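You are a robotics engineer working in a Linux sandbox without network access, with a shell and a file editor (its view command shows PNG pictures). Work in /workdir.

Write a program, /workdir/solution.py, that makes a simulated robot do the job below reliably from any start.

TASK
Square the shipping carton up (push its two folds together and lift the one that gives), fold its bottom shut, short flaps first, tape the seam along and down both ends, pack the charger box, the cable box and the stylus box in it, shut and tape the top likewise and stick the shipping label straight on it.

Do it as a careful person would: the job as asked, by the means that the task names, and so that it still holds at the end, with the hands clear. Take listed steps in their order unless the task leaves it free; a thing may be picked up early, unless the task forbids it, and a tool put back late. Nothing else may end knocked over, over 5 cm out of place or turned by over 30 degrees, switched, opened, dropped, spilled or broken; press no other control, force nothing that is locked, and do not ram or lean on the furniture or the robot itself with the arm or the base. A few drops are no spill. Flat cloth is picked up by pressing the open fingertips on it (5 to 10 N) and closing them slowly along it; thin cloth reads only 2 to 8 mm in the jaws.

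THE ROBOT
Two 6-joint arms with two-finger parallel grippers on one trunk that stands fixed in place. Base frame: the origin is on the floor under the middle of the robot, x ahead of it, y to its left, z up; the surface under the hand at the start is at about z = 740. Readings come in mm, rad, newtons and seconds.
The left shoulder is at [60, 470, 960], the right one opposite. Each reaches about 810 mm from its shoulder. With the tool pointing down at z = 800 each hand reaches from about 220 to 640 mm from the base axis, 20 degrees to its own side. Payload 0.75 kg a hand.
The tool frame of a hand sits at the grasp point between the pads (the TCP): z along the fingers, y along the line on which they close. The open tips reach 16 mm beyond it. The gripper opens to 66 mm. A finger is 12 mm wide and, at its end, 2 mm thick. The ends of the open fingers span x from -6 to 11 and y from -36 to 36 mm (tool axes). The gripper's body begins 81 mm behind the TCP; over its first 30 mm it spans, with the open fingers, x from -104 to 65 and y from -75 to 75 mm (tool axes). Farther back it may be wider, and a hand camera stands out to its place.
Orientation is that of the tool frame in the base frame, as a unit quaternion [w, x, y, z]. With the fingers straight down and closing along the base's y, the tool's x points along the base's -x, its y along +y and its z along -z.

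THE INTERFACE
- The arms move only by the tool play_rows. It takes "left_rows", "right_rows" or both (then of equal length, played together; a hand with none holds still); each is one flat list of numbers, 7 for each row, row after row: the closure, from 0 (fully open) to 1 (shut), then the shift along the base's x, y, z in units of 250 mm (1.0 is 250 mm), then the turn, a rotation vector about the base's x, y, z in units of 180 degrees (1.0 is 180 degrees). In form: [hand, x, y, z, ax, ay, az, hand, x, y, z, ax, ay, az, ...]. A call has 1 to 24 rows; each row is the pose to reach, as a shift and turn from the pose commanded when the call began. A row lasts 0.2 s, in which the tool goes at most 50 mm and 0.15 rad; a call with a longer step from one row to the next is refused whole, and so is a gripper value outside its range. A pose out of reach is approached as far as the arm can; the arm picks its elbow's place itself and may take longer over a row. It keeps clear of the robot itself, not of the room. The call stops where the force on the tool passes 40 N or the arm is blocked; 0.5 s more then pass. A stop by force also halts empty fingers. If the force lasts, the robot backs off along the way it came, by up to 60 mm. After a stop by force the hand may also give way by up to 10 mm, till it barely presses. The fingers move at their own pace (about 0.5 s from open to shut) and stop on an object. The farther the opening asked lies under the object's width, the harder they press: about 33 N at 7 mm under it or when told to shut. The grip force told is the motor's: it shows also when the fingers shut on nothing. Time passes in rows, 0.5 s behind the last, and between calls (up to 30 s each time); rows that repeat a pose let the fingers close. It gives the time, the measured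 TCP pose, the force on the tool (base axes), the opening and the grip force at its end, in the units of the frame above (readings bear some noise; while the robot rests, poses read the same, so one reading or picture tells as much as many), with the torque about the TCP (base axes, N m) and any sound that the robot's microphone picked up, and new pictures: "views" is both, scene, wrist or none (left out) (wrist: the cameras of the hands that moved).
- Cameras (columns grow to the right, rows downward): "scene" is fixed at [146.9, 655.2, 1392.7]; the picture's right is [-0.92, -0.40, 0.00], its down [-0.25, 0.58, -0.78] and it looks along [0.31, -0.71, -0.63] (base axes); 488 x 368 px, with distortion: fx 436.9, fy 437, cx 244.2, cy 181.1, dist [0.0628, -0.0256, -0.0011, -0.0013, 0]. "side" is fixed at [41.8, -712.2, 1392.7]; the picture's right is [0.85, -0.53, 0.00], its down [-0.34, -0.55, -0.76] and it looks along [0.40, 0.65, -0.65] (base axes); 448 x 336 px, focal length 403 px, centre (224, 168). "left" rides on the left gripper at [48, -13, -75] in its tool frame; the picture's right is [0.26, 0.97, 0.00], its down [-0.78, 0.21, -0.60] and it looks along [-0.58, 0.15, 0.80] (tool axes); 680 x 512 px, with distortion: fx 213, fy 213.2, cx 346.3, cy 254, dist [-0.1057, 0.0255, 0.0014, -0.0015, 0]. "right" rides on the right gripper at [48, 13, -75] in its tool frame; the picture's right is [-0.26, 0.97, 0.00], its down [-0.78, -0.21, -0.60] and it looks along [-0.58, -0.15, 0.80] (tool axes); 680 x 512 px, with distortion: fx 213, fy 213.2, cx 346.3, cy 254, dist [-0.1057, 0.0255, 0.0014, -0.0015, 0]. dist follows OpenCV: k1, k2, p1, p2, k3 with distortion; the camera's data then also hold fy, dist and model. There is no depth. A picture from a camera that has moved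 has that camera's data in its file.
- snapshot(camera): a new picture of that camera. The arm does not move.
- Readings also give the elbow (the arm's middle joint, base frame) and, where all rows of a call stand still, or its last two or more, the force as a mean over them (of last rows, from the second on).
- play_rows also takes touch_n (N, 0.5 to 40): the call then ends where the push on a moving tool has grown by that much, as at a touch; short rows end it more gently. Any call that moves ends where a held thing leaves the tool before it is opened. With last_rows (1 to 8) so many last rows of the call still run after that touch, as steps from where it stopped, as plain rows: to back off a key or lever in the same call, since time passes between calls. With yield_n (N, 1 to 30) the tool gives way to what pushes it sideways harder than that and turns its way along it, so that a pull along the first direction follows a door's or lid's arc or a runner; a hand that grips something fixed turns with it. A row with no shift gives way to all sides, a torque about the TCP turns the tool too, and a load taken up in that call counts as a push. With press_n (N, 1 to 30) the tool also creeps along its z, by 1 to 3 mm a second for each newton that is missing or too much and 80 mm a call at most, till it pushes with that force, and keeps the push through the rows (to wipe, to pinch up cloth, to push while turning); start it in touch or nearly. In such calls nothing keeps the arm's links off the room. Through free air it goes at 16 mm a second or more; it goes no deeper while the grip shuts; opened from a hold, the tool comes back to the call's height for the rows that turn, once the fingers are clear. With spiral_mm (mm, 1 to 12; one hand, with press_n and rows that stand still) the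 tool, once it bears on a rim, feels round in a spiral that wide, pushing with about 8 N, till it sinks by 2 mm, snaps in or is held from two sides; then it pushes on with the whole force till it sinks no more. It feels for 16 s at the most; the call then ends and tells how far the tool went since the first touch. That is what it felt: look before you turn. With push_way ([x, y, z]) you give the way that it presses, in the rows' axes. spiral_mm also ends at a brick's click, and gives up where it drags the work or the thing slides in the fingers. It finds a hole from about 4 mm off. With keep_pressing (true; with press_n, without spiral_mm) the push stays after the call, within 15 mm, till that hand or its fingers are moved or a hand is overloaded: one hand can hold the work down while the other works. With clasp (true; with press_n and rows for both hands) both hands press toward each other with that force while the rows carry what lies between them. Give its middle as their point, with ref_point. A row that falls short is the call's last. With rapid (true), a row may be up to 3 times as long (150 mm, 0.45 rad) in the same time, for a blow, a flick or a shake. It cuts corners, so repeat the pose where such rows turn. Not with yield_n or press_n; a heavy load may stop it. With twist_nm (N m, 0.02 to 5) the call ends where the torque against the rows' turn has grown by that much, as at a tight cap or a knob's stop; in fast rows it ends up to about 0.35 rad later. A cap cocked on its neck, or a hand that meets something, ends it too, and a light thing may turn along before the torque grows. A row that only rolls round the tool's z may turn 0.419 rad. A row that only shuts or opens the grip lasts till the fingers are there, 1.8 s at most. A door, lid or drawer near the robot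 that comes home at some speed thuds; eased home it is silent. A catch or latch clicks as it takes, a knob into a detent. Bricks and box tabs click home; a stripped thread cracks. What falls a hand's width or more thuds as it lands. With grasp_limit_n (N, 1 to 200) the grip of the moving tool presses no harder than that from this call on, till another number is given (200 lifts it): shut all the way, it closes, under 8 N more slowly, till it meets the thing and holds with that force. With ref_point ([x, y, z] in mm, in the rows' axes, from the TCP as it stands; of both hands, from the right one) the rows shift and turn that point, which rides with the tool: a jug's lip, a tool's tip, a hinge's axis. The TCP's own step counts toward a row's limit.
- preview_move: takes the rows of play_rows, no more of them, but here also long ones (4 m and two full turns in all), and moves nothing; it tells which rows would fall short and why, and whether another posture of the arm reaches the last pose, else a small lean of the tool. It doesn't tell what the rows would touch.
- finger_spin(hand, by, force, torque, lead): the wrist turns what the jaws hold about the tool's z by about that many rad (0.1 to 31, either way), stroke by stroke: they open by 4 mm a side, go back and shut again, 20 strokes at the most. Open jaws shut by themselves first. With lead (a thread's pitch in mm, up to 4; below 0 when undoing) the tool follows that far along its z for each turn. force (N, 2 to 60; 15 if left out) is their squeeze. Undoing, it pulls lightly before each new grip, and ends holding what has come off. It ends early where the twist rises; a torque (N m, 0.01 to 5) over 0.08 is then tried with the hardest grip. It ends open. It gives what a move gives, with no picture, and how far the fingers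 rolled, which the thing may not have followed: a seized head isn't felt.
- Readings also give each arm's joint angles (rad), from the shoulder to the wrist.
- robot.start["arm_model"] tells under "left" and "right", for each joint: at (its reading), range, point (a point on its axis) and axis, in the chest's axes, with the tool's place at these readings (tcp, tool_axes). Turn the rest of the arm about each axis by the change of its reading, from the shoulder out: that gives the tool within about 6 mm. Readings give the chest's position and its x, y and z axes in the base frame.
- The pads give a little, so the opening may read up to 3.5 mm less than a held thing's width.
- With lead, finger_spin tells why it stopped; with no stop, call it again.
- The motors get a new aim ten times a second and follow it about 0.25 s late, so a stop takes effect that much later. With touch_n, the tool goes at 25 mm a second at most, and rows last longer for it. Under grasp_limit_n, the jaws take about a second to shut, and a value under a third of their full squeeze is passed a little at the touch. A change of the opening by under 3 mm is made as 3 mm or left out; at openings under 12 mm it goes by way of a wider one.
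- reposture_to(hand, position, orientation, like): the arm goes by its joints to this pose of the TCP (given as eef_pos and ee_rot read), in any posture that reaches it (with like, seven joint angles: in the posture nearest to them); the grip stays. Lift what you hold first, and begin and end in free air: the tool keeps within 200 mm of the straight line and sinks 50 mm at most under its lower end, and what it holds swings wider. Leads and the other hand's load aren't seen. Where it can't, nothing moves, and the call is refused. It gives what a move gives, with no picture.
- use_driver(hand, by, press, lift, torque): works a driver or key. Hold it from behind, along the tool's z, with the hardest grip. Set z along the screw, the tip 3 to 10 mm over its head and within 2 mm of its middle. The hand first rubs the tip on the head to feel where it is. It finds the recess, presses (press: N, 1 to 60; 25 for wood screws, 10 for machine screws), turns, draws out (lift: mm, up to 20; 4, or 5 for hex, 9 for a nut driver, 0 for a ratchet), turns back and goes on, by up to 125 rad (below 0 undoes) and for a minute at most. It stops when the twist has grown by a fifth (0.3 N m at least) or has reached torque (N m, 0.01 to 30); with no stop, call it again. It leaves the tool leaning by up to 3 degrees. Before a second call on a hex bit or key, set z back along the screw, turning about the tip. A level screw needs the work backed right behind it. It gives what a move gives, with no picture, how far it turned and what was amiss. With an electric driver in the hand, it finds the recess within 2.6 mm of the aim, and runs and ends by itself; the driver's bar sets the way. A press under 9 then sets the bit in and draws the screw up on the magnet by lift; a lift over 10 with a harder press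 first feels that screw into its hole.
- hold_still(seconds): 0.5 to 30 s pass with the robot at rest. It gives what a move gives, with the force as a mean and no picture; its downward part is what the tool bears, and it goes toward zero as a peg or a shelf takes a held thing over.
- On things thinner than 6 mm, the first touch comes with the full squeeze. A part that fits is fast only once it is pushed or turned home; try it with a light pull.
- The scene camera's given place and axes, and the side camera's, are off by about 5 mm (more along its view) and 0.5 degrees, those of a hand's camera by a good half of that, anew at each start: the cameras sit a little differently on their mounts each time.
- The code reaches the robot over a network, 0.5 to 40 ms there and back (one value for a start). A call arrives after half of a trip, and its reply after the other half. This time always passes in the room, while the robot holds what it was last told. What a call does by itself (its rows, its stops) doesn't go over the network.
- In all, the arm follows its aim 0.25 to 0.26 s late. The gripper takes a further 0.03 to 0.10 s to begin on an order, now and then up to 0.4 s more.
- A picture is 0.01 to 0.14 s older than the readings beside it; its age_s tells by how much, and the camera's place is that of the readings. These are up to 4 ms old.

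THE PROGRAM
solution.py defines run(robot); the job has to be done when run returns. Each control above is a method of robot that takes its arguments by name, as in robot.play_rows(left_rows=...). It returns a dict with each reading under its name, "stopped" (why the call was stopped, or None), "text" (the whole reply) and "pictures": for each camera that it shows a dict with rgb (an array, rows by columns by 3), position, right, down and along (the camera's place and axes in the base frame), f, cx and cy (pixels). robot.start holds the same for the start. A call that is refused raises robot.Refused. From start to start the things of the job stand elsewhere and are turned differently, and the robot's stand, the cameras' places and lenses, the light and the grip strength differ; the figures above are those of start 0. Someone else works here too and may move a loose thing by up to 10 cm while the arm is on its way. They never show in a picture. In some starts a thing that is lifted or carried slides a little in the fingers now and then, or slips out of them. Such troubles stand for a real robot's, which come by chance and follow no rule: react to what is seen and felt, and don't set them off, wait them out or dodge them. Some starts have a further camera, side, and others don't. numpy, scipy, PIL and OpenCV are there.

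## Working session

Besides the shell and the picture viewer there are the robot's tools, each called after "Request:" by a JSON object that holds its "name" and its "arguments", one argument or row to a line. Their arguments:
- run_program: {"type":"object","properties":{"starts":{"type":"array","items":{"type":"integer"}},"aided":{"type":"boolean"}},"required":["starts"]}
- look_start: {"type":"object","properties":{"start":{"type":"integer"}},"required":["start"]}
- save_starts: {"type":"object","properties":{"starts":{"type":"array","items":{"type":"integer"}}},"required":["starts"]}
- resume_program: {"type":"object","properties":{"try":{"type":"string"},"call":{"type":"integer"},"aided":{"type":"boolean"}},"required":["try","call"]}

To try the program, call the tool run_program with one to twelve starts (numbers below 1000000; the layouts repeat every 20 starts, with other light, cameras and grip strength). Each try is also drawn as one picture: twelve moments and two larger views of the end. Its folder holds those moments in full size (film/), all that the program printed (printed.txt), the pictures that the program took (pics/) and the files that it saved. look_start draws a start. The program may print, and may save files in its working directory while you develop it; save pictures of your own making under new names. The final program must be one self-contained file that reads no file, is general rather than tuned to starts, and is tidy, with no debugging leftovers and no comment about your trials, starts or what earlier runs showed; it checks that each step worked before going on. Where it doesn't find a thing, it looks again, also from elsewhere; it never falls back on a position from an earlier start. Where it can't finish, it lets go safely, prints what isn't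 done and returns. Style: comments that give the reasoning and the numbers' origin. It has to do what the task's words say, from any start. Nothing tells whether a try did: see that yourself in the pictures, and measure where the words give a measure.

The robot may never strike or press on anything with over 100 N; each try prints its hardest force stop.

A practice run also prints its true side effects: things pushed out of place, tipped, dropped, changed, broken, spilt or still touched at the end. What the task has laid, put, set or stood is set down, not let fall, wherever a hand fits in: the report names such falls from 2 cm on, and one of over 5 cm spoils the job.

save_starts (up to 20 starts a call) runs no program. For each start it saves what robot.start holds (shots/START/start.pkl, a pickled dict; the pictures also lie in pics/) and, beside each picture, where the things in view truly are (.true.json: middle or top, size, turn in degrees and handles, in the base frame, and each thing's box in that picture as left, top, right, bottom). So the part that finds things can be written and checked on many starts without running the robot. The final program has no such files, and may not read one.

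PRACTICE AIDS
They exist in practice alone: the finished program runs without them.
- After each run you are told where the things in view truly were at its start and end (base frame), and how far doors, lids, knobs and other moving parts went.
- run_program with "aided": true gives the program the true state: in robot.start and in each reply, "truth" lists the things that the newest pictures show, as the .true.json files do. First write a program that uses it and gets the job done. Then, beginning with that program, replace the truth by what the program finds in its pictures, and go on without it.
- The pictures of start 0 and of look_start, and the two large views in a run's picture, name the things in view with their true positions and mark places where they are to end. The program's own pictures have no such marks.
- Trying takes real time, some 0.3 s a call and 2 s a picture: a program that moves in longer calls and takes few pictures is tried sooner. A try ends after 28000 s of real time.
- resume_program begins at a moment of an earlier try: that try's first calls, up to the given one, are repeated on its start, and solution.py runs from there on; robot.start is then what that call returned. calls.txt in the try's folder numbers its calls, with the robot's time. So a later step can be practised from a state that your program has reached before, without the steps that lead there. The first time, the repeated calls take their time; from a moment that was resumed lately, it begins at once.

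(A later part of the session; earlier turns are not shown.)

```bash
cd /workdir && cat src/45_carton.py src/70_form.py
```

```text
# ----------------------------------------------------------------- the carton
# Its frame: origin in its middle, y along the seams toward its left end, z toward the flaps that
# are worked on. The sizes are measured on the flat carton; the walls are hinged at their inner faces.

LONG, WIDE, BOARD, FLAP = 220.0, 150.0, 3.5, 76.0
FAR, LEFT, NEAR, RIGHT = range(4)
RIM = (50.5, 47.0, 50.5, 47.0)          # the flaps' creases, from the middle
STANDING = RIM[FAR] + FLAP               # the middle's height while it stands on its open flaps
SPAN = (LONG, WIDE, LONG, WIDE)
UPPER_FLAPS, LOWER_FLAPS = 0, 1


class Carton:
    def __init__(self, frame, skew=0.0):
        self.frame = frame
        self.skew = skew                 # degrees by which the end walls stand off square
        self.flaps = np.zeros((2, 4))    # degrees by which each flap is folded in

    def wall(self, side):
        """A wall's frame: origin in the middle of the board, x outward, z as the carton's."""
        s = np.radians(self.skew)
        place = (shift(0, LONG / 2, 0) @ turn(EZ, 90 + self.skew) if side % 2
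                 else shift(WIDE / 2 * np.cos(s), WIDE / 2 * np.sin(s), 0))
        return self.frame @ turn(EZ, 180 * (side // 2)) @ place @ shift(BOARD / 2, 0, 0)

    def flap(self, side, end=UPPER_FLAPS, angle=None):
        """A flap's frame: origin in the middle of its crease, x out of its outer face, z toward its edge."""
        angle = self.flaps[end, side] if angle is None else angle
        return self.wall(side) @ turn(EX, 180 * end) @ shift(0, 0, RIM[side]) @ turn(EY, -angle)

    def panels(self):
        """Middle and size of each wall and flap."""
        return [(self.wall(k), (BOARD, SPAN[k], 2 * RIM[k])) for k in range(4)] + [
            (self.flap(k, end) @ shift(0, 0, FLAP / 2), (BOARD, SPAN[k] - 6, FLAP)) for end in (0, 1) for k in range(4)]

    def blocks(self):
        return [block(*panel) for panel in self.panels()]

    def changed(self, x=0, y=0, yaw=0, skew=0, *flaps):
        """A copy that is shifted on the table, turned about its middle, sheared, and has its upper flaps folded on."""
        other = Carton(nudged(self.frame, vec(x, y, 0, 0, 0, np.radians(yaw))), self.skew + skew)
        if abs(self.frame[2, 0]) > 0.7:
            other.frame[2, 3] = TABLE + BOARD + WIDE / 2 * np.cos(np.radians(other.skew))
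        other.flaps = self.flaps.copy()
        other.flaps[UPPER_FLAPS, :len(flaps)] += flaps
        return other

    def flap_edges(self, side, end=UPPER_FLAPS, angle=None):
        """A flap's three free edges; the long one in two halves."""
        half = SPAN[side] / 2 - 3
        corners = at(self.flap(side, end, angle), [(1, -half, 0), (1, -half, FLAP), (1, 0, FLAP), (1, half, FLAP), (1, half, 0)])
        return list(zip(corners, corners[1:]))

    def edges(self):
        """The walls' corners and creases, and the flaps' edges."""
        edges = []
        for side in range(4):
            half, rim = SPAN[side] / 2 + BOARD / 2, RIM[side]
            corners = at(self.wall(side), [(0, -half, rim), (0, half, rim), (0, half, -rim), (0, -half, -rim)])
            edges += list(zip(corners, corners[1:])) + self.flap_edges(side) + self.flap_edges(side, LOWER_FLAPS)
        return edges


# --------------------------------------------------------- squaring the carton

def lying(flat):
    """The squared carton's frame where the flat one lay: its front wall stays on the table."""
    return flat @ shift(0, 75, WIDE / 2 + BOARD) @ turn(EY, -90)


def pin_runs(flat):
    """The left hand's shut tips come down beside the left fold and slide into its notch."""
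    return [[flat @ tipped(p, heading, dip, roll) for p in ((0, 195, 80), (0, 191, 0.5), (0, 185, 0.5))]
            for heading in (-90, -70, -110) for dip in (45, 49) for roll in (90, -90)]


def scoop(flat, side, angle, inward=0.0, up=0.0):
    """The right hand's lower fingertip in the right fold's notch, the right wall raised by this angle."""
    a, radius = np.radians(angle), np.interp(angle, (70, 90), (150, 146))
    tip = (0, -36 - radius * np.cos(a) + inward, 3.7 + radius * np.sin(a) + up)
    return flat @ tipped(tip, 90, np.interp(angle, (0, 90, 135), (62, 39.5, 66.5)), 90 * side, (4, -33 * side, 16))


def scoop_runs(flat, start=2):
    return [[scoop(flat, side, start, -14, 70)] + [scoop(flat, side, angle) for angle in np.linspace(start, 134, 6)]
            for side in (1, -1)]


def flap_hold(carton, dip, aside, s):
    """The right hand's pinch on the far flap."""
    return (carton.flap(FAR) @ shift(0, 0, 58) @ turn(EY, dip) @ turn(EX, aside) @ aim((0, 0, 0), -EZ, s * EX)
            @ pose(-vec(*CONTACT)))


def lift_runs(frame, site, skew=0.0, height=STANDING):
    """The right hand pinches the lying carton's upper flap and stands the carton up, its middle at this height."""
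    steps = np.linspace(0, 1, 10)
    way = [blend(frame, moved(site, height * EZ), s) for s in steps]
    for step, a in zip(way, steps * np.pi / 2):
        step[2, 3] = TABLE + height * np.sin(a) + (WIDE / 2 + 1) * np.cos(a)
    # The flap has play in the fingers, so the hand leads by 16 degrees to get the carton over its dead centre.
    runs = [[flap_hold(Carton(f, skew), lead, aside, side) for f, lead in zip(way + way[-1:], [16] * 10 + [0])]
            for aside in (-10, 0, 10, 30) for side in (1, -1)]
    return [[run[0] @ shift(0, 0, -45)] + run + [moved(run[-1], 35 * EZ)] for run in runs]


def zones(flat, site):
    """The parts of the table that the squaring and the later work need."""
    return [block(flat, (290, 400, 100)), block(flat, (190, 640, 100)), block(site, (270, 480, 100))]


def drag(job, goal):
    """Slide the flat carton with both fingertips of the right hand pressed on it."""
    rig, flat = job.rig, job.flat
    holds = [aim((0, y, 10), turn(EX, lean)[:3, :3] @ -EZ, s * EX) @ shift(0, 0, -16)
             for y in (-30, -60) for lean in (0, 20) for s in (1, -1)]
    rig.grip({"right": 66})
    hold = holds[rig.approach("right", [[moved(flat @ h, 60 * EZ), flat @ h, goal @ h] for h in holds], ("carton", "table"))]
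    rig.move({"right": [moved(flat @ hold, 10 * EZ), moved(flat @ hold, -5 * EZ)]}, 60)
    rig.line({"right": moved(goal @ hold, -5 * EZ)}, 60)
    rig.move({"right": moved(rig.arms["right"].goal, 70 * EZ)})
    job.lay_flat(goal)


def open_up(job, start):
    """Push the folds together and lift the right one, from the angle at which the right wall stands. The creases
    spring back by about 45 degrees, so the wall is taken on to 134 degrees, which is as far as it goes."""
    rig, flat, (left, right) = job.rig, job.flat, job.rig.arms.values()

    def pin(inward, up=-6):
        return flat @ shift(0, -inward, up) @ inv(flat) @ touching

    def tip():
        return at(inv(flat) @ right.tool, (4, -33 * side, 16))

    def apart():
        return np.linalg.norm((at(inv(flat) @ left.tool, (4, 0, 16)) - tip())[1:])

    def gives(height):
        """The fold's edge is 7 mm high, and only a push near its hinge starts the walls apart."""
        rig.move({"left": [pin(1)] * 2, "right": [scoop(flat, side, 2, -9, 5), scoop(flat, side, 2, -4)]}, 50)
        rig.settle("right")
        up = 0
        for _ in range(10):
            rig.move({"right": scoop(flat, side, 2, 1, up)}, blocked=True)
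            if abs(height - tip()[2]) < 0.5:
                break
            up += height - tip()[2]
        # 20 and 9 mm of overlap make about 19 N.
        rig.move({"left": pin(9), "right": scoop(flat, side, 2, 20, up)}, 40, blocked=True)
        before = apart(); print('   pushed', tip(), 'up %.1f apart %.1f' % (up, before))
        if before < 360:
            return False
        rising = [scoop(flat, side, angle, inward) for angle, inward in ((5, 20), (10, 19), (16, 16), (23, 13))]
        free = rig.line({"right": rising}, 40); print('   lifted', tip(), 'apart %.1f' % apart()); st('23')
        # At 23 degrees the folds are 7 mm nearer; a carton that only rose as a plank keeps its length.
        if free and 3.5 < before - apart() < 14:
            return True
        rig.move({"left": [pin(1)] * 2, "right": [scoop(flat, side, 10, 4), scoop(flat, side, 2, -3)]}, 40)
        return False

    rig.grip({"left": 0, "right": 66}, grasp_limit_n=FIRM)
    runs = pin_runs(flat)
    above, beside, touching = runs[rig.approach("left", runs, ("carton", "flaps", "table"), -3)]
    rig.move({"left": [beside, pin(-6)]})
    side = (1, -1)[rig.approach("right", scoop_runs(flat, start), ("carton", "flaps", "table", "arm"), -3)]
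    if start > 12:
        rig.move({"left": pin(3), "right": scoop(flat, side, start, -10)})
        rig.settle("right")
        rig.move({"right": scoop(flat, side, start, 8)}, 40)
    elif not any(gives(height) for height in (9.3, 10.6, 8.0)):
        raise Failed("the fold does not give")
    angles = np.linspace(max(start + 5, 30), 90, 7)
    rig.move({"left": [pin(3)] * 7, "right": [scoop(flat, side, angle, 7) for angle in angles]}, 50); st('90')
    rig.move({"left": [pin(-15, 3), pin(-30, 20), pin(-150, 130)]})
    rig.move({"right": [scoop(flat, side, angle, 5) for angle in (100, 110, 120, 128, 134)]}, 50, rest=20); st("134")
    rig.move({"right": [scoop(flat, side, angle, 5) for angle in range(130, 79, -10)] + [scoop(flat, side, 75, -50, 30)]}, 70)
    job.set_carton(Carton(lying(flat), -8))


def stand_up(job):
    rig, height = job.rig, TOP if job.upright else STANDING
    park(rig, "left")
    runs = lift_runs(job.carton.frame, job.site, job.carton.skew, height)
    rig.grip({"right": 24})
    run = runs[rig.approach("right", runs, ("carton", "flaps"))]
    rig.move({"right": run[1]})
    rig.settle("right")
    rig.grip({"right": 0})
    rig.move({"right": run[2:-1]})
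    rig.grip({"right": 24})
    rig.move({"right": run[-1]})
    job.carton.frame = moved(job.site, height * EZ)
    job.set_carton(job.carton)


def true_up(job):
    """The right hand draws the carton to the site by its far flap, and the left one pushes the near wall till the
    corners are right: friction in the creases keeps the walls wherever they are put, some 12 degrees about square."""
    rig, carton = job.rig, job.carton
    far = Carton(moved(job.site, (carton.frame[2, 3] - TABLE) * EZ)).wall(FAR)

    def placed(skew):
        there = Carton(far @ inv(Carton(np.eye(4), skew).wall(FAR)), skew)
        there.flaps = carton.flaps
        return there

    runs = [[hold @ shift(0, 0, -50), hold, flap_hold(placed(carton.skew), 0, aside, s)]
            for aside in (10, 30) for s in (1, -1) for hold in [flap_hold(carton, 0, aside, s)]]
    rig.grip({"left": 0, "right": 40})
    _, hold, there = runs[rig.approach("right", runs, ("carton", "flaps"))]
    rig.move({"right": hold})
    rig.grip({"right": 0})
    rig.move({"right": there}, 60)
    rig.settle("right")
    job.set_carton(placed(carton.skew))
    if carton.skew < -2:
        runs = [[tipped(at(placed(skew).wall(LEFT), (BOARD / 2 + 2, 52, 20)), yaw_of(job.site) - 80, dip, roll, (2, 0, 14))
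                 for skew in (carton.skew - 14, 1)] for dip in (25, 35, 45) for roll in (0, 90, -90, 180)]
        clear, square_ = runs[rig.approach("left", runs, ("carton", "flaps"))]
        rig.move({"left": [square_, square_, clear]}, 50)
    rig.grip({"right": 16})
    rig.move({"right": there @ shift(0, 0, -50)})
    job.set_carton(placed(0))


# ------------------------------------------------------------------ the flaps

def pushers(carton, side, angles):
    """Runs in which the fingertips follow a flap through these angles, on the face that they push."""
    inward = angles[-1] > angles[0]
    headings, dips = {LEFT: ((-90,), (35, 45, 55)), RIGHT: ((90,), (45, 55)),
                      NEAR: ((-70, -55) if inward else (-95, -80), (35, 45)),
                      FAR: ((100, 115, 135) if inward else (85, 70), (45, 55, 65))}[side]
    rolls = (0, 180) if side % 2 else (0, 90, -90, 180)
    # The long flaps are pushed toward their left ends, where the left hand reaches.
    along = 0 if side % 2 else 45 if inward else 25
    face = (BOARD / 2 + 2, 0, 55) if inward else (-BOARD / 2 - 2, 0, 60)
    runs = [[tipped(at(carton.flap(side, angle=a), face) + along * carton.frame[:3, 1],
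                    yaw_of(carton.frame) + carton.skew + heading, dip, roll, (2, 0, 14)) for a in angles]
            for heading, dip, roll in itertools.product(headings, dips, rolls)]
    return [[moved(run[0], 45 * EZ)] + run for run in runs]


def push_flaps(job, sides, angle, rest, dwell=1):
    """Two opposite flaps at once, so that the light carton stays put. They come to rest at about rest degrees.
    At the ends the jaws are open, which keeps the carton from turning away."""
    rig, carton, ends = job.rig, job.carton, LEFT in sides
    now = carton.flaps[UPPER_FLAPS, list(sides)]
    angles = np.linspace(now.min() - 15 if angle > 0 else now.max() + 20, angle, 14)
    rig.grip(dict.fromkeys(HANDS, 66 * ends))
    job.set_carton(carton, sides)
    runs = {}
    for hand, side in zip(HANDS, sides):
        options = pushers(carton, side, angles)
        runs[hand] = options[rig.approach(hand, options, ("carton", "flaps", "worked flaps", "arm"), -8)]
    rig.move({hand: run[1] for hand, run in runs.items()})
    rig.move({hand: run[2:] for hand, run in runs.items()}, 70)
    if angle > 0:
        rig.insist(*HANDS)
    cs(carton,'pushed',job.upright)
    rig.robot.hold_still(seconds=dwell)
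    back = int(np.argmin(np.abs(angles - (rest - 25 * np.sign(angle))))) + 1
    rig.move({hand: run[:back - 1:-1] + [moved(run[back], 60 * EZ)] for hand, run in runs.items()}, 90)
    carton.flaps[UPPER_FLAPS, list(sides)] = rest
    job.set_carton(carton)


def crease(job, side, opening):
    """Pinch a short flap against its wall from above. Card keeps some 60 % of a fold, and a short flap that
    stands up jams the long ones, so it has to go to about 150 degrees once."""
    rig, carton = job.rig, job.carton
    park(rig, "left")
    start = carton.flaps[UPPER_FLAPS, side] - 15
    # The inner fingertip follows the flap's arc, so that it need not slide; the outer one clears the wall.
    tips = [at(inv(carton.wall(side)) @ carton.flap(side, angle=a), (BOARD / 2, 0, 50))
            for a in np.linspace(min(start, 60), 140, 8)]
    runs = [[carton.wall(side) @ pose(p) @ turn(EY, -lean) @ aim((0, 0, 0), -EZ, s * EX) @ shift(-2, s * 32, -15)
             for p in [tips[0] + 50 * EZ] + tips] for lean in (0, 10) for s in (1, -1)]
    rig.grip({"right": 62})
    run = runs[rig.approach("right", runs, ("carton", "flaps"))]
    rig.move({"right": run[1:]}, 80); cs(carton,'down',job.upright)
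    rig.grip({"right": opening}); cs(carton,'pinched',job.upright)
    rig.robot.hold_still(seconds=12)
    rig.grip({"right": 62})
    rig.move({"right": run[:3:-1] + [moved(run[4], 70 * EZ)]}, 80)
    carton.flaps[UPPER_FLAPS, side] = 90
    job.set_carton(carton)


def astray(job):
    """Is the carton skew, or too far from the site for the hands?"""
    off = inv(job.site) @ job.carton.frame
    return job.carton.skew < -3.5 or np.hypot(*off[:2, 3]) > 20 or abs(yaw_of(off)) > 6


def fold_shut(job):
    """Short flaps first, then the long ones, which stay half shut."""
    rig, opening = job.rig, {LEFT: 25, RIGHT: 25}
    for _ in range(12):
        sight_carton(job)
        flaps = job.carton.flaps[UPPER_FLAPS]
        side = min((LEFT, RIGHT), key=lambda k: flaps[k])
        if min(flaps[NEAR], flaps[FAR]) > 40 and flaps[side] > 70:
            return
        if astray(job):
            true_up(job)
        elif flaps[side] < 85 and max(flaps[NEAR], flaps[FAR]) > 4:
            push_flaps(job, (NEAR, FAR), -35, -8)
        elif flaps[side] < 35:
            push_flaps(job, (LEFT, RIGHT), 96, 52, dwell=2)
        elif flaps[side] < 85:
            crease(job, side, opening[side])
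            opening[side] = max(opening[side] - 6, 13)
        else:
            push_flaps(job, (NEAR, FAR), 90, 50, dwell=4)
    raise Failed("the flaps are not folded in")


def splay(job):
    """Bend the long flaps outward, since the hand's body is as wide as the carton."""
    for angle in (-54, -62, -70, None):
        sight_carton(job)
        if job.carton.flaps[UPPER_FLAPS, [NEAR, FAR]].max() < -17:
            return
        if angle:
            push_flaps(job, (NEAR, FAR), angle, 0.58 * (angle + 11), dwell=2)
    raise Failed("the long flaps do not stay open")


# ------------------------------------------------------------ turning it over

def pin_down(job, point, headings=(-25, -45, -65)):
    """The left hand's shut tips press on this point of the carton's frame, so that the table's friction holds it.
    The wrist is the softer the flatter the hand lies; these overlaps make about 15 N."""
    rig, point = job.rig, at(job.carton.frame, point)
    runs = [[tipped(point + z * EZ, heading, dip, roll) for z in (50, -overlap)]
            for heading in headings for dip, overlap in ((35, 30), (45, 24), (55, 17)) for roll in (0, 90)]
    rig.grip({"left": 0})
    rig.move({"left": runs[rig.approach("left", runs, ("carton", "flaps"), -5)][1]}, 60)


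def lift_off(job):
    job.rig.move({"left": moved(job.rig.arms["left"].goal, 90 * EZ)})


def let_go(job):
    lift_off(job)
    park(job.rig, "left")


def tipping_runs(carton, end):
    """The right hand pinches the near lower flap by its right end and lays the carton on its far wall."""
    way = [blend(carton.frame, end, s) for s in np.linspace(0, 1, 10)]
    for step, a in zip(way, np.linspace(0, np.pi / 2, 10)):
        step[2, 3] = TABLE + STANDING * np.cos(a) + (WIDE / 2 + BOARD) * np.sin(a)
    runs = [[step @ tipped((-(WIDE + BOARD) / 2, 17 - LONG / 2, 32 - STANDING), 90, dip, 0, CONTACT) for step in way]
            for dip in (30, 35, 40)]
    return [[run[0] @ shift(0, 0, -45)] + run + [run[-1] @ shift(0, 0, -45)] for run in runs]


def lay_down(job):
    """Only the fingers' pads hold card; their tips slide on it. So the carton is turned by a flap, in two quarter
    turns. The inner finger has to push the short flap aside, and the left hand holds the carton while it goes in and out."""
    rig = job.rig
    pin_down(job, (-58, 75, TOP))
    sight_carton(job, ["right"])
    # Turned a little to the right, the lying carton offers its flap where the wrist clears the shoulder.
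    end = moved(job.site, vec(55, 0, WIDE / 2 + BOARD)) @ turn(EZ, -15) @ turn(EY, 90)
    runs = tipping_runs(job.carton, end)
    rig.grip({"right": 24})
    run = runs[rig.approach("right", runs, ("carton", "flaps"))]
    rig.move({"right": run[1]}, 40)
    rig.insist("right"); cs(job.carton,'in')
    rig.grip({"right": 0}); cs(job.carton,'pinched')
    let_go(job)
    rig.move({"right": run[2:-1]}, 70); st('tip')
    carton = Carton(end @ turn(EY, 180), -job.carton.skew)
    carton.flaps[LOWER_FLAPS] = 90
    job.upright, job.taped = True, False
    job.set_carton(carton)
    pin_down(job, (WIDE / 2 + BOARD, 85, 0)); st('pinned')
    rig.grip({"right": 14}); st('open')
    rig.move({"right": run[-1]}, 60); st('out')
    let_go(job)


def turn_over(job):
    lay_down(job)
    sight_carton(job)
    stand_up(job)
```

```bash
cd /workdir && cat src/60_boxes.py src/80_tape.py src/85_label.py
```

```text
# ------------------------------------------------------------------ the boxes

CONTACT = (2, 0, 12)        # the fingers toe in, so they hold at this point of the tool frame
GENTLE, FIRM = 12, 200      # grip limits in N: for the light boxes, and none


def grasp_on(box, tilt, side):
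    """The tool in the box's frame: from above across its width, the tips 13 mm down its sides."""
    return shift(0, 0, box.size[2] / 2 - 9) @ turn(EY, tilt) @ aim((0, 0, 0), -EZ, side * EY) @ pose(-vec(*CONTACT))


def holds_at(job, hand, box, frames, height=70, askew=((0, 0),)):
    """For each grasp how well the hand can take the box, or leave it, at one of these frames: {(tilt, side):
    (merit, joint angles above it, the frame, the opening)}. Jaws that close askew turn the box their way."""
    rig, found = job.rig, {}
    for tilt, side, frame, (yaw, lean) in itertools.product((0, 10, -10, 20, -20, 30, -30, 45, -45), (1, -1), frames, askew):
        frame, opening = frame @ turn(EZ, yaw) @ turn(EX, lean), min(box.size[1] + 16 + abs(yaw), 66)
        tool = frame @ grasp_on(box, tilt, side)
        merit, q, room = rig.rate(hand, [moved(tool, height * EZ), tool], (box.name, "arm"), opening - 9 * (height > 70), 9)
        merit -= 0.05 * abs(tilt) + 0.5 * abs(yaw)
        if room > -3 and merit > found.get((tilt, side), (-np.inf,))[0]:
            found[tilt, side] = merit, q, frame, opening
    return found


def pickups(job, hand, box):
    return holds_at(job, hand, box, [box.frame]) or holds_at(
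        job, hand, box, [box.frame], askew=((0, 12), (0, -12), (25, 0), (-25, 0), (25, 8), (-25, 8), (25, -8), (-25, -8)))


def free_spots(job, box, keep_out, near):
    """Places on the table with room for the box and the fingers, those nearest to a point first."""
    blocks = job.rig.blocks((box.name, "table")) + keep_out
    length, width, height = box.size
    balls = np.outer(np.linspace(width - length, length - width, 5) / 2, EX)
    spots = [flat_pose(x, y, yaw, TABLE + height / 2) for x in range(220, 600, 20) for y in range(-160, 440, 20)
             for yaw in (0, 45, 90, 135)]
    for spot in sorted(spots, key=lambda s: np.linalg.norm(s[:2, 3] - near)):
        centres = at(spot, balls)
        if (min(centres[:, 0].min() - job.front, job.left_edge - centres[:, 1].max()) > width / 2 + 10
                and clearance(np.c_[centres, np.full(5, width / 2 + 18)], blocks) > 0):
            yield spot


def carry(job, hand, box, starts, ends):
    """Take the box and set it down, by the best grasp that both ends allow; False if there is none.
    If the box has moved or gets lost, it is looked for anew."""
    rig, arm = job.rig, job.rig.arms[hand]
    if not starts.keys() & ends.keys():
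        return False
    way = max(starts.keys() & ends.keys(), key=lambda k: starts[k][0] + ends[k][0] - 2 * np.abs(starts[k][1] - ends[k][1]).sum())
    (_, above, seen, opening), (_, over, end, _), grasp, planned = starts[way], ends[way], grasp_on(box, *way), box.frame
    print('   carry',hand,box.name,way,round(yaw_of(inv(planned)@seen)),'merits %.0f %.0f'%(starts[way][0],ends[way][0]),end[:2,3].round())
    park(rig, HANDS[hand == "left"])
    rig.grip({hand: 66}, grasp_limit_n=FIRM)
    rig.travel(hand, above)
    # The second look comes at the last moment, with the fingertips just over the box.
    for height in (27, 0):
        if not sight_box(job, hand, box) or np.any(np.array(gap(planned, box.frame)) > (15, 0.2)):
            return lost(job, hand, box)
        arm.opening = opening
        rig.move({hand: moved(box.frame @ inv(planned) @ seen @ grasp, height * EZ)}, 60, rest=3)
        if height:
            rig.settle(hand)
    rig.grip({hand: 0}, grasp_limit_n=GENTLE)
    del rig.things[box.name]
    arm.load = np.c_[at(inv(grasp) @ inv(box.frame), box.balls()[:, :3]), box.balls()[:, 3]]
    try:
        rig.move({hand: moved(arm.goal, 70 * EZ)})
        rig.travel(hand, over)
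        rig.move({hand: moved(end @ grasp, 25 * EZ)})
        rig.settle(hand)
    except Failed:
        if arm.width > 12:
            raise
    if arm.width < 12:
        job.put(box, box.frame)
        return lost(job, hand, box)
    rig.line({hand: end @ grasp}, 50)
    rig.grip({hand: box.size[1] + 7}, grasp_limit_n=FIRM)
    arm.load = np.zeros((0, 4))
    rig.move({hand: arm.true(over)})
    job.put(box, flat_pose(*end[:2, 3], yaw_of(end), end[2, 3]))
    return True


def lost(job, hand, box):
    arm = job.rig.arms[hand]
    arm.load = np.zeros((0, 4))
    job.rig.grip({hand: 66}, grasp_limit_n=FIRM)
    job.rig.move({hand: moved(arm.goal, max(TABLE + 85 - arm.goal[2, 3], 0) * EZ)})
    find_box(job, box)
    return True


def put_aside(job, hand, box, keep_out, near, suits):
    """Carry the box to a free spot near a point that suits what comes next; False if that cannot be done."""
    starts = pickups(job, hand, box)
    spots = itertools.islice(free_spots(job, box, keep_out, near), 250 if starts else 0)
    return any(carry(job, hand, box, starts, holds_at(job, hand, box, [spot, spot @ turn(EZ, 180)])) for spot in spots if suits(spot))


def clear_away(job, keep_out):
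    """Move the boxes that lie in the zones of the work to the left part of the table; the right hand brings to the
    middle those that the left one does not reach. Later the carton would bar the way to them."""
    for _ in range(12):
        in_way = [box for box in job.boxes.values() if clearance(box.balls(), keep_out) < 0 or not pickups(job, "left", box)]
        in_way.sort(key=lambda box: -box.frame[1, 3])
        if not (any(put_aside(job, "left", box, keep_out, vec(job.front + 120, 260), lambda spot: True) for box in in_way)
                or any(put_aside(job, "right", box, [], vec(job.front + 80, 0), lambda spot: holds_at(job, "left", box, [spot]))
                       for box in in_way if not pickups(job, "left", box))):
            return


def packed_frames(job, box):
    """Where a box is let go. The stylus and cable boxes lie side by side and the charger box across both, which
    leaves the short flaps room to swing. Off the middle the hand leans, to keep its body between the flaps."""
    floor = job.carton.frame @ shift(0, 0, -RIM[LEFT] + 4 + box.size[2] / 2)
    if box.name == "charger box":
        return [floor @ shift(0, 0, job.boxes["cable box"].size[2]) @ turn(EZ, yaw) for yaw in (0, 180)]
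    side = -1 if box.name == "stylus box" else 1
    return [floor @ shift(26 * side, 0, box.size[1] / 2 * np.sin(np.radians(lean)))
            @ turn(EY, -side * lean) @ turn(EZ, yaw) for lean in (8, 13) for yaw in (90, -90)]


def pack(job):
    """Only the right hand reaches into the carton; the left one brings it the boxes that lie too far."""
    for box in job.boxes.values():
        for _ in range(8):
            if job.holds(box):
                job.rig.things.pop(box.name, None)
                break
            sight_carton(job, ["right"])
            inside = holds_at(job, "right", box, packed_frames(job, box), 200)
            if not (carry(job, "right", box, pickups(job, "right", box), inside) or any(
                    put_aside(job, hand, box, [], vec(job.front + 80, 0),
                              lambda spot: holds_at(job, "right", box, [spot]).keys() & inside.keys()) for hand in HANDS)):
                raise Failed("no hand can bring the %s" % box.name)
        else:
            raise Failed("the %s is not packed" % box.name)


# ----------------------------------------------------------------- the taping
# The gun's frame, as it lies: origin in the middle of its outline, x toward the roller, z up.

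ROLLER, HANDLE = vec(142, -50, 0), vec(-73, -17.5, 0)
GUN_BALLS = np.array([(38, 10, 0, 60), (143, -47, -12, 14), (143, -47, 12, 14), (100, -20, 0, 30),
                      (-140, -17, 0, 20), (-110, -17, 0, 20), (-80, -17, 0, 20)], float)
TOP, END = RIM[FAR] + BOARD / 2, LONG / 2 + BOARD
# The gun can turn about the line between the fingertips. The arm reaches the whole track with the gun
# upright and the fingers leaning 40 to 60 degrees from it.
LEAN = 50


def raised(gun, elevation, lean):
    """The tool at the handle of a gun that is raised about its roller's end."""
    grip = at(turn(EY, elevation, (150, 0, -29)), HANDLE)
    return gun @ tipped(grip, 0, 90 - lean, 0, CONTACT)


def lean_of(hold):
    return np.degrees(np.arctan2(hold[0, 0], hold[2, 0]))


def set_hold(job, hold):
    job.hold = hold
    job.rig.arms["right"].load = np.c_[at(hold, GUN_BALLS[:, :3]), GUN_BALLS[:, 3]]


def take_gun(job):
    """Grip the handle from above and lift it; the gun turns in the fingers till it hangs."""
    rig = job.rig
    rig.grip({"right": 50}, grasp_limit_n=FIRM)
    for _ in range(3):
        before = job.gun
        rig.approach("right", [[moved(raised(before, 0, 0), z * EZ) for z in (90, 0)]], ("gun", "table"), -5)
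        sight_gun(job)
        if gap(before, job.gun)[0] < 20:
            break
    grip = raised(job.gun, 0, 0)
    rig.move({"right": [moved(grip, z * EZ) for z in (90, 35)]})
    rig.settle("right")
    rig.move({"right": grip}, 60)
    rig.settle("right")
    rig.grip({"right": 0})
    del rig.things["gun"]
    rig.move({"right": [moved(grip, 100 * EZ), grip @ shift(0, 0, -280) @ turn(EY, -15)]})
    set_hold(job, inv(raised(np.eye(4), 60, 0)) @ turn(EY, 60, (150, 0, -29)))
    hang(job)


def hang(job):
    """Tilt the hand and ease the grip by stages, so that the gun sinks toward plumb without swinging through.
    At 10 N it stops some 10 degrees short; at 7 N it would slide."""
    rig, wanted = job.rig, LEAN - 8 * job.upright
    tilt = wanted + 7
    for _ in range(6):
        rig.move({"right": tipped((job.site[0, 3] - 10, -520, TABLE + 310), 0, 90 - tilt, 0, CONTACT)})
        for limit in (22, 15, 10.5, FIRM):
            rig.grip({"right": 0}, rest=2, grasp_limit_n=limit)
        sight_hold(job)
        lack = wanted - lean_of(job.hold)
        if abs(lack) < 10:
            return
        tilt = np.clip(tilt + 0.7 * lack, 20, 80)
    raise Failed("the tape gun does not hang right")


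def return_gun(job):
    rig = job.rig
    steps = [(70, 60), (60, 54), (45, 42), (30, 28), (15, 12), (5, 3), (0, 0)]
    run = [moved(raised(job.gun, *steps[0]), 50 * EZ)] + [raised(job.gun, *step) for step in steps]
    rig.move({"right": [tipped((job.site[0, 3] + 10, -500, TABLE + 330), 0, 90 - LEAN, 0, CONTACT), run[0]]})
    rig.settle("right")
    rig.move({"right": run[1:]}, 70)
    rig.grip({"right": 50})
    rig.arms["right"].load = np.zeros((0, 4))
    rig.move({"right": moved(run[-1], 90 * EZ)})
    job.put_gun(job.gun)


def track(job, y, z, tilt, twist=0):
    """The tool pose that has the roller's axle over the seam at y, z above the top; the tape trails to the left.
    At tilt 0 the gun is upright; more leans its handle to the right. A twist of the hand about the handle
    presses the roller to the right."""
    return (job.carton.frame @ shift(0, y, TOP + z) @ turn(EX, tilt) @ pose(rot=np.column_stack([-EZ, EY, EX]))
            @ pose(-ROLLER) @ turn(EZ, -twist, HANDLE) @ inv(job.hold))


def roller_at(job):
    return at(inv(job.carton.frame) @ job.rig.arms["right"].tool @ job.hold, ROLLER) - TOP * EZ


def heard(job, sound):
    return sound in (job.rig.reply.get("heard") or "")


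def roll(job, steps, speed=45):
    """Go through (y, z, tilt) steps; True if tape was heard coming off the roll."""
    job.rig.move({"right": [track(job, *step) for step in steps]}, speed)
    watch_gun(job, steps[-1])
    return heard(job, "rip")


def steer(job, y, z, tilt):
    """Bring the roller, free of the carton, to a place: the gun has play in the fingers and the tape pulls.
    Gives what has to be added to the command."""
    extra = np.zeros(3)
    for _ in range(4):
        job.rig.move({"right": moved(track(job, y, z, tilt), job.carton.frame[:3, :3] @ extra)}, 80)
        sight_hold(job)
        watch_gun(job, ('steer', y, z, tilt))
        lack = vec(0, y, z) - roller_at(job)
        if np.abs(lack).max() < 4:
            break
        extra += job.carton.frame[:3, :3].T @ (job.rig.arms["right"].goal[:3, 3] - job.rig.arms["right"].tool[:3, 3]) - extra
    return extra


def hold_flaps(job):
    """The left hand's open fingertips press both long flaps shut, near the left end."""
    rig = job.rig
    runs = [[job.carton.frame @ tipped((0, 70, TOP + z), -90, dip, roll_) for z in (75, 0)]
            for dip in (40, 45) for roll_ in (0, 180)]
    rig.grip({"left": 66})
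    shut = runs[rig.approach("left", runs, ("carton", "flaps"))][1]
    # The wrist is soft: 22 mm of overlap make about 10 N.
    rig.move({"left": moved(shut, -22 * EZ)}, 60)
    job.carton.flaps[UPPER_FLAPS, [NEAR, FAR]] = 90
    job.set_carton(job.carton)


def along_top(job, start, tilt):
    """The tape's drag keeps the roller some 30 mm behind the hand, so the last stretch goes by sight."""
    roll(job, np.linspace((start, -4, tilt), (-END + 4, -4, 10), 4)[1:])
    sight_hold(job)
    roll(job, [(-END - 2, -4, 10)])


def down_right_end(job):
    roll(job, [(-END - 10, 18, 15), *np.linspace((-END - 24, 14, 25), (-END - 26, 4, 78), 7)], 80)
    _, dy, dz = steer(job, -END - 21, -4, 78)
    roll(job, [(-END + 2 + dy, -4 + dz, 78)])
    roll(job, [(-END + 2 + dy, -50 + dz, 78)])
    # The tape parts when the gun is tipped and drawn away.
    for away in (130, 170, 210):
        roll(job, [(-END - away, -45, 40)], 70)
        if heard(job, "snap"):
            break
    roll(job, [(-END - 110, 60, 20)], 100)


def up_left_end(job):
    roll(job, [(0, 60, 0), (END + 40, 35, 0)], 120)
    _, dy, dz = steer(job, END + 32, -48, 0)
    pin_down(job, (-58, 75, TOP), (-20, -30))
    for twist in range(6, 25, 3):
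        if roll(job, [(END + 8 + dy, -48 + dz, 0, twist)]):
            break
    roll(job, [(END + 8 + dy, -48 + dz, 0, twist + 2), (END + 8 + dy, -4 + dz, 0, twist + 2)])
    roll(job, [(END + 8 + dy, 15 + dz, 0, twist + 2), (END - 8 + dy, 15 + dz, 0, twist)])
    roll(job, [(END - 8 + dy, -4, 0, twist - 3)])
    sight_carton(job, ())


def tack(job):
    """A first strip from the middle to the right end holds the flaps, which frees the left hand."""
    for _ in range(4):
        views = sight_carton(job, ["left"])
        if job.taped or sum(-100 < s < -10 for s in tape_gaps(job, views)) < 3:
            job.taped = True
            return
        hold_flaps(job)
        roll(job, [(-END - 60, 90, 25), (0, 45, 25)], 120)
        steer(job, 0, 30, 25)
        roll(job, [(0, -4, 25)])
        along_top(job, 0, 25)
        down_right_end(job)
        let_go(job)
    raise Failed("the tape does not hold the flaps")


def tape(job):
    """Tack the flaps, then run a strip from end wall to end wall, till the pictures show no gap in it."""
    for _ in range(3):
        park(job.rig, "left")
        take_gun(job)
        tack(job)
        park(job.rig, "left")
        up_left_end(job)
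        along_top(job, END - 40, 0)
        lift_off(job)
        hold_flaps(job)
        down_right_end(job)
        let_go(job)
        return_gun(job)
        gaps = tape_gaps(job, sight_carton(job)); print('   gaps', gaps)
        if not len(gaps):
            return
    raise Failed("the tape has gaps")


# ------------------------------------------------------------------ the label
# Its frame: origin in its middle, x along its length from the end that overhangs the feeder.

LABEL = (114.0, 76.0)
PINCH = 15 - LABEL[0] / 2


def label_run(job, heading, dip, roll_):
    """The left hand's way: in at the overhanging end, off the feeder, and down on the near flap. Hanging, the
    label's far end is 75 mm ahead of the fingers and 60 mm below; lying, it is 99 mm ahead."""
    hand = tipped((0, 0, 0), heading, dip, roll_, (2, 0, 14))
    back = unit(hand[:3, 2] * (1, 1, 0))
    taking = [job.label @ pose(p) @ hand for p in (PINCH * EX - 35 * back, PINCH * EX, (PINCH - 25, 0, 35), (PINCH - 25, 0, 130))]
    laying = [job.carton.frame @ shift(-38, y, TOP + z) @ turn(EZ, -90) @ turn(EY, steeper + 20 - dip) @ hand
              for y, z, steeper in ((20, 100, 0), (20, 75, 0), (22, 55, 0), (30, 40, 0), (38, 25, 2), (42, 14, 6))]
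    return taking + laying + [moved(laying[-1], at(pose(rot=job.carton.frame[:3, :3]), d)) for d in ((0, 58, 0), (0, 78, 56))]


def stick_label(job):
    """Pinch the overhanging end, draw the label off, and lay it along the near flap, the drooping end first."""
    rig = job.rig
    park(rig, "right")
    sight_label(job)
    rig.grip({"left": 20}, grasp_limit_n=FIRM)
    # The flatter the fingers, the less they bend the label; near the robot's platform they have to be steep.
    for dip in (20, 30, 42, 54):
        ways = list(itertools.product((0, -15, 15, -30), (dip,), (90, -90)))
        if rig.best("left", [label_run(job, *way) for way in ways], ("label", "carton", "flaps"))[2] > 3:
            break
    way = ways[rig.approach("left", [label_run(job, *way) for way in ways], ("label", "carton", "flaps"))]
    sight_label(job, False)
    run = label_run(job, *way)
    rig.move({"left": run[:2]}, 40)
    rig.settle("left")
    rig.grip({"left": 0})
    rig.move({"left": run[2:4]}, 60)
    del rig.things["label"]
    rig.move({"left": run[4]})
    sight_held_label(job)
    rig.move({"left": run[5]}, 40)
    rig.settle("left")
    for k in range(6, 10):
        rig.move({"left": run[k]}, 40); watch_label(job, k)
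    # The glue holds on to the lower finger, so the right hand pins the label while that is drawn out.
    presses = [[job.carton.frame @ tipped((-38, y, TOP + z), 90, dip, roll_) for y in (-35, -45, -15, 15, 45) for z in (30, 0, 30)]
               for dip in (60, 70) for roll_ in (0, 180)]
    rig.grip({"right": 44})
    press = presses[rig.approach("right", [press[:3] for press in presses], ("carton", "flaps"))]
    press = [moved(tool, -8 * EZ * (k % 3 == 1)) for k, tool in enumerate(press)]
    rig.move({"right": press[1]}, 50); watch_label(job, 'pinned')
    rig.grip({"left": 8})
    rig.move({"left": run[10:]}, 30); watch_label(job, 'off')
    park(rig, "left")
    rig.move({"right": press[2:]}, 60); watch_label(job, 'pressed')
    sight_carton(job)
```

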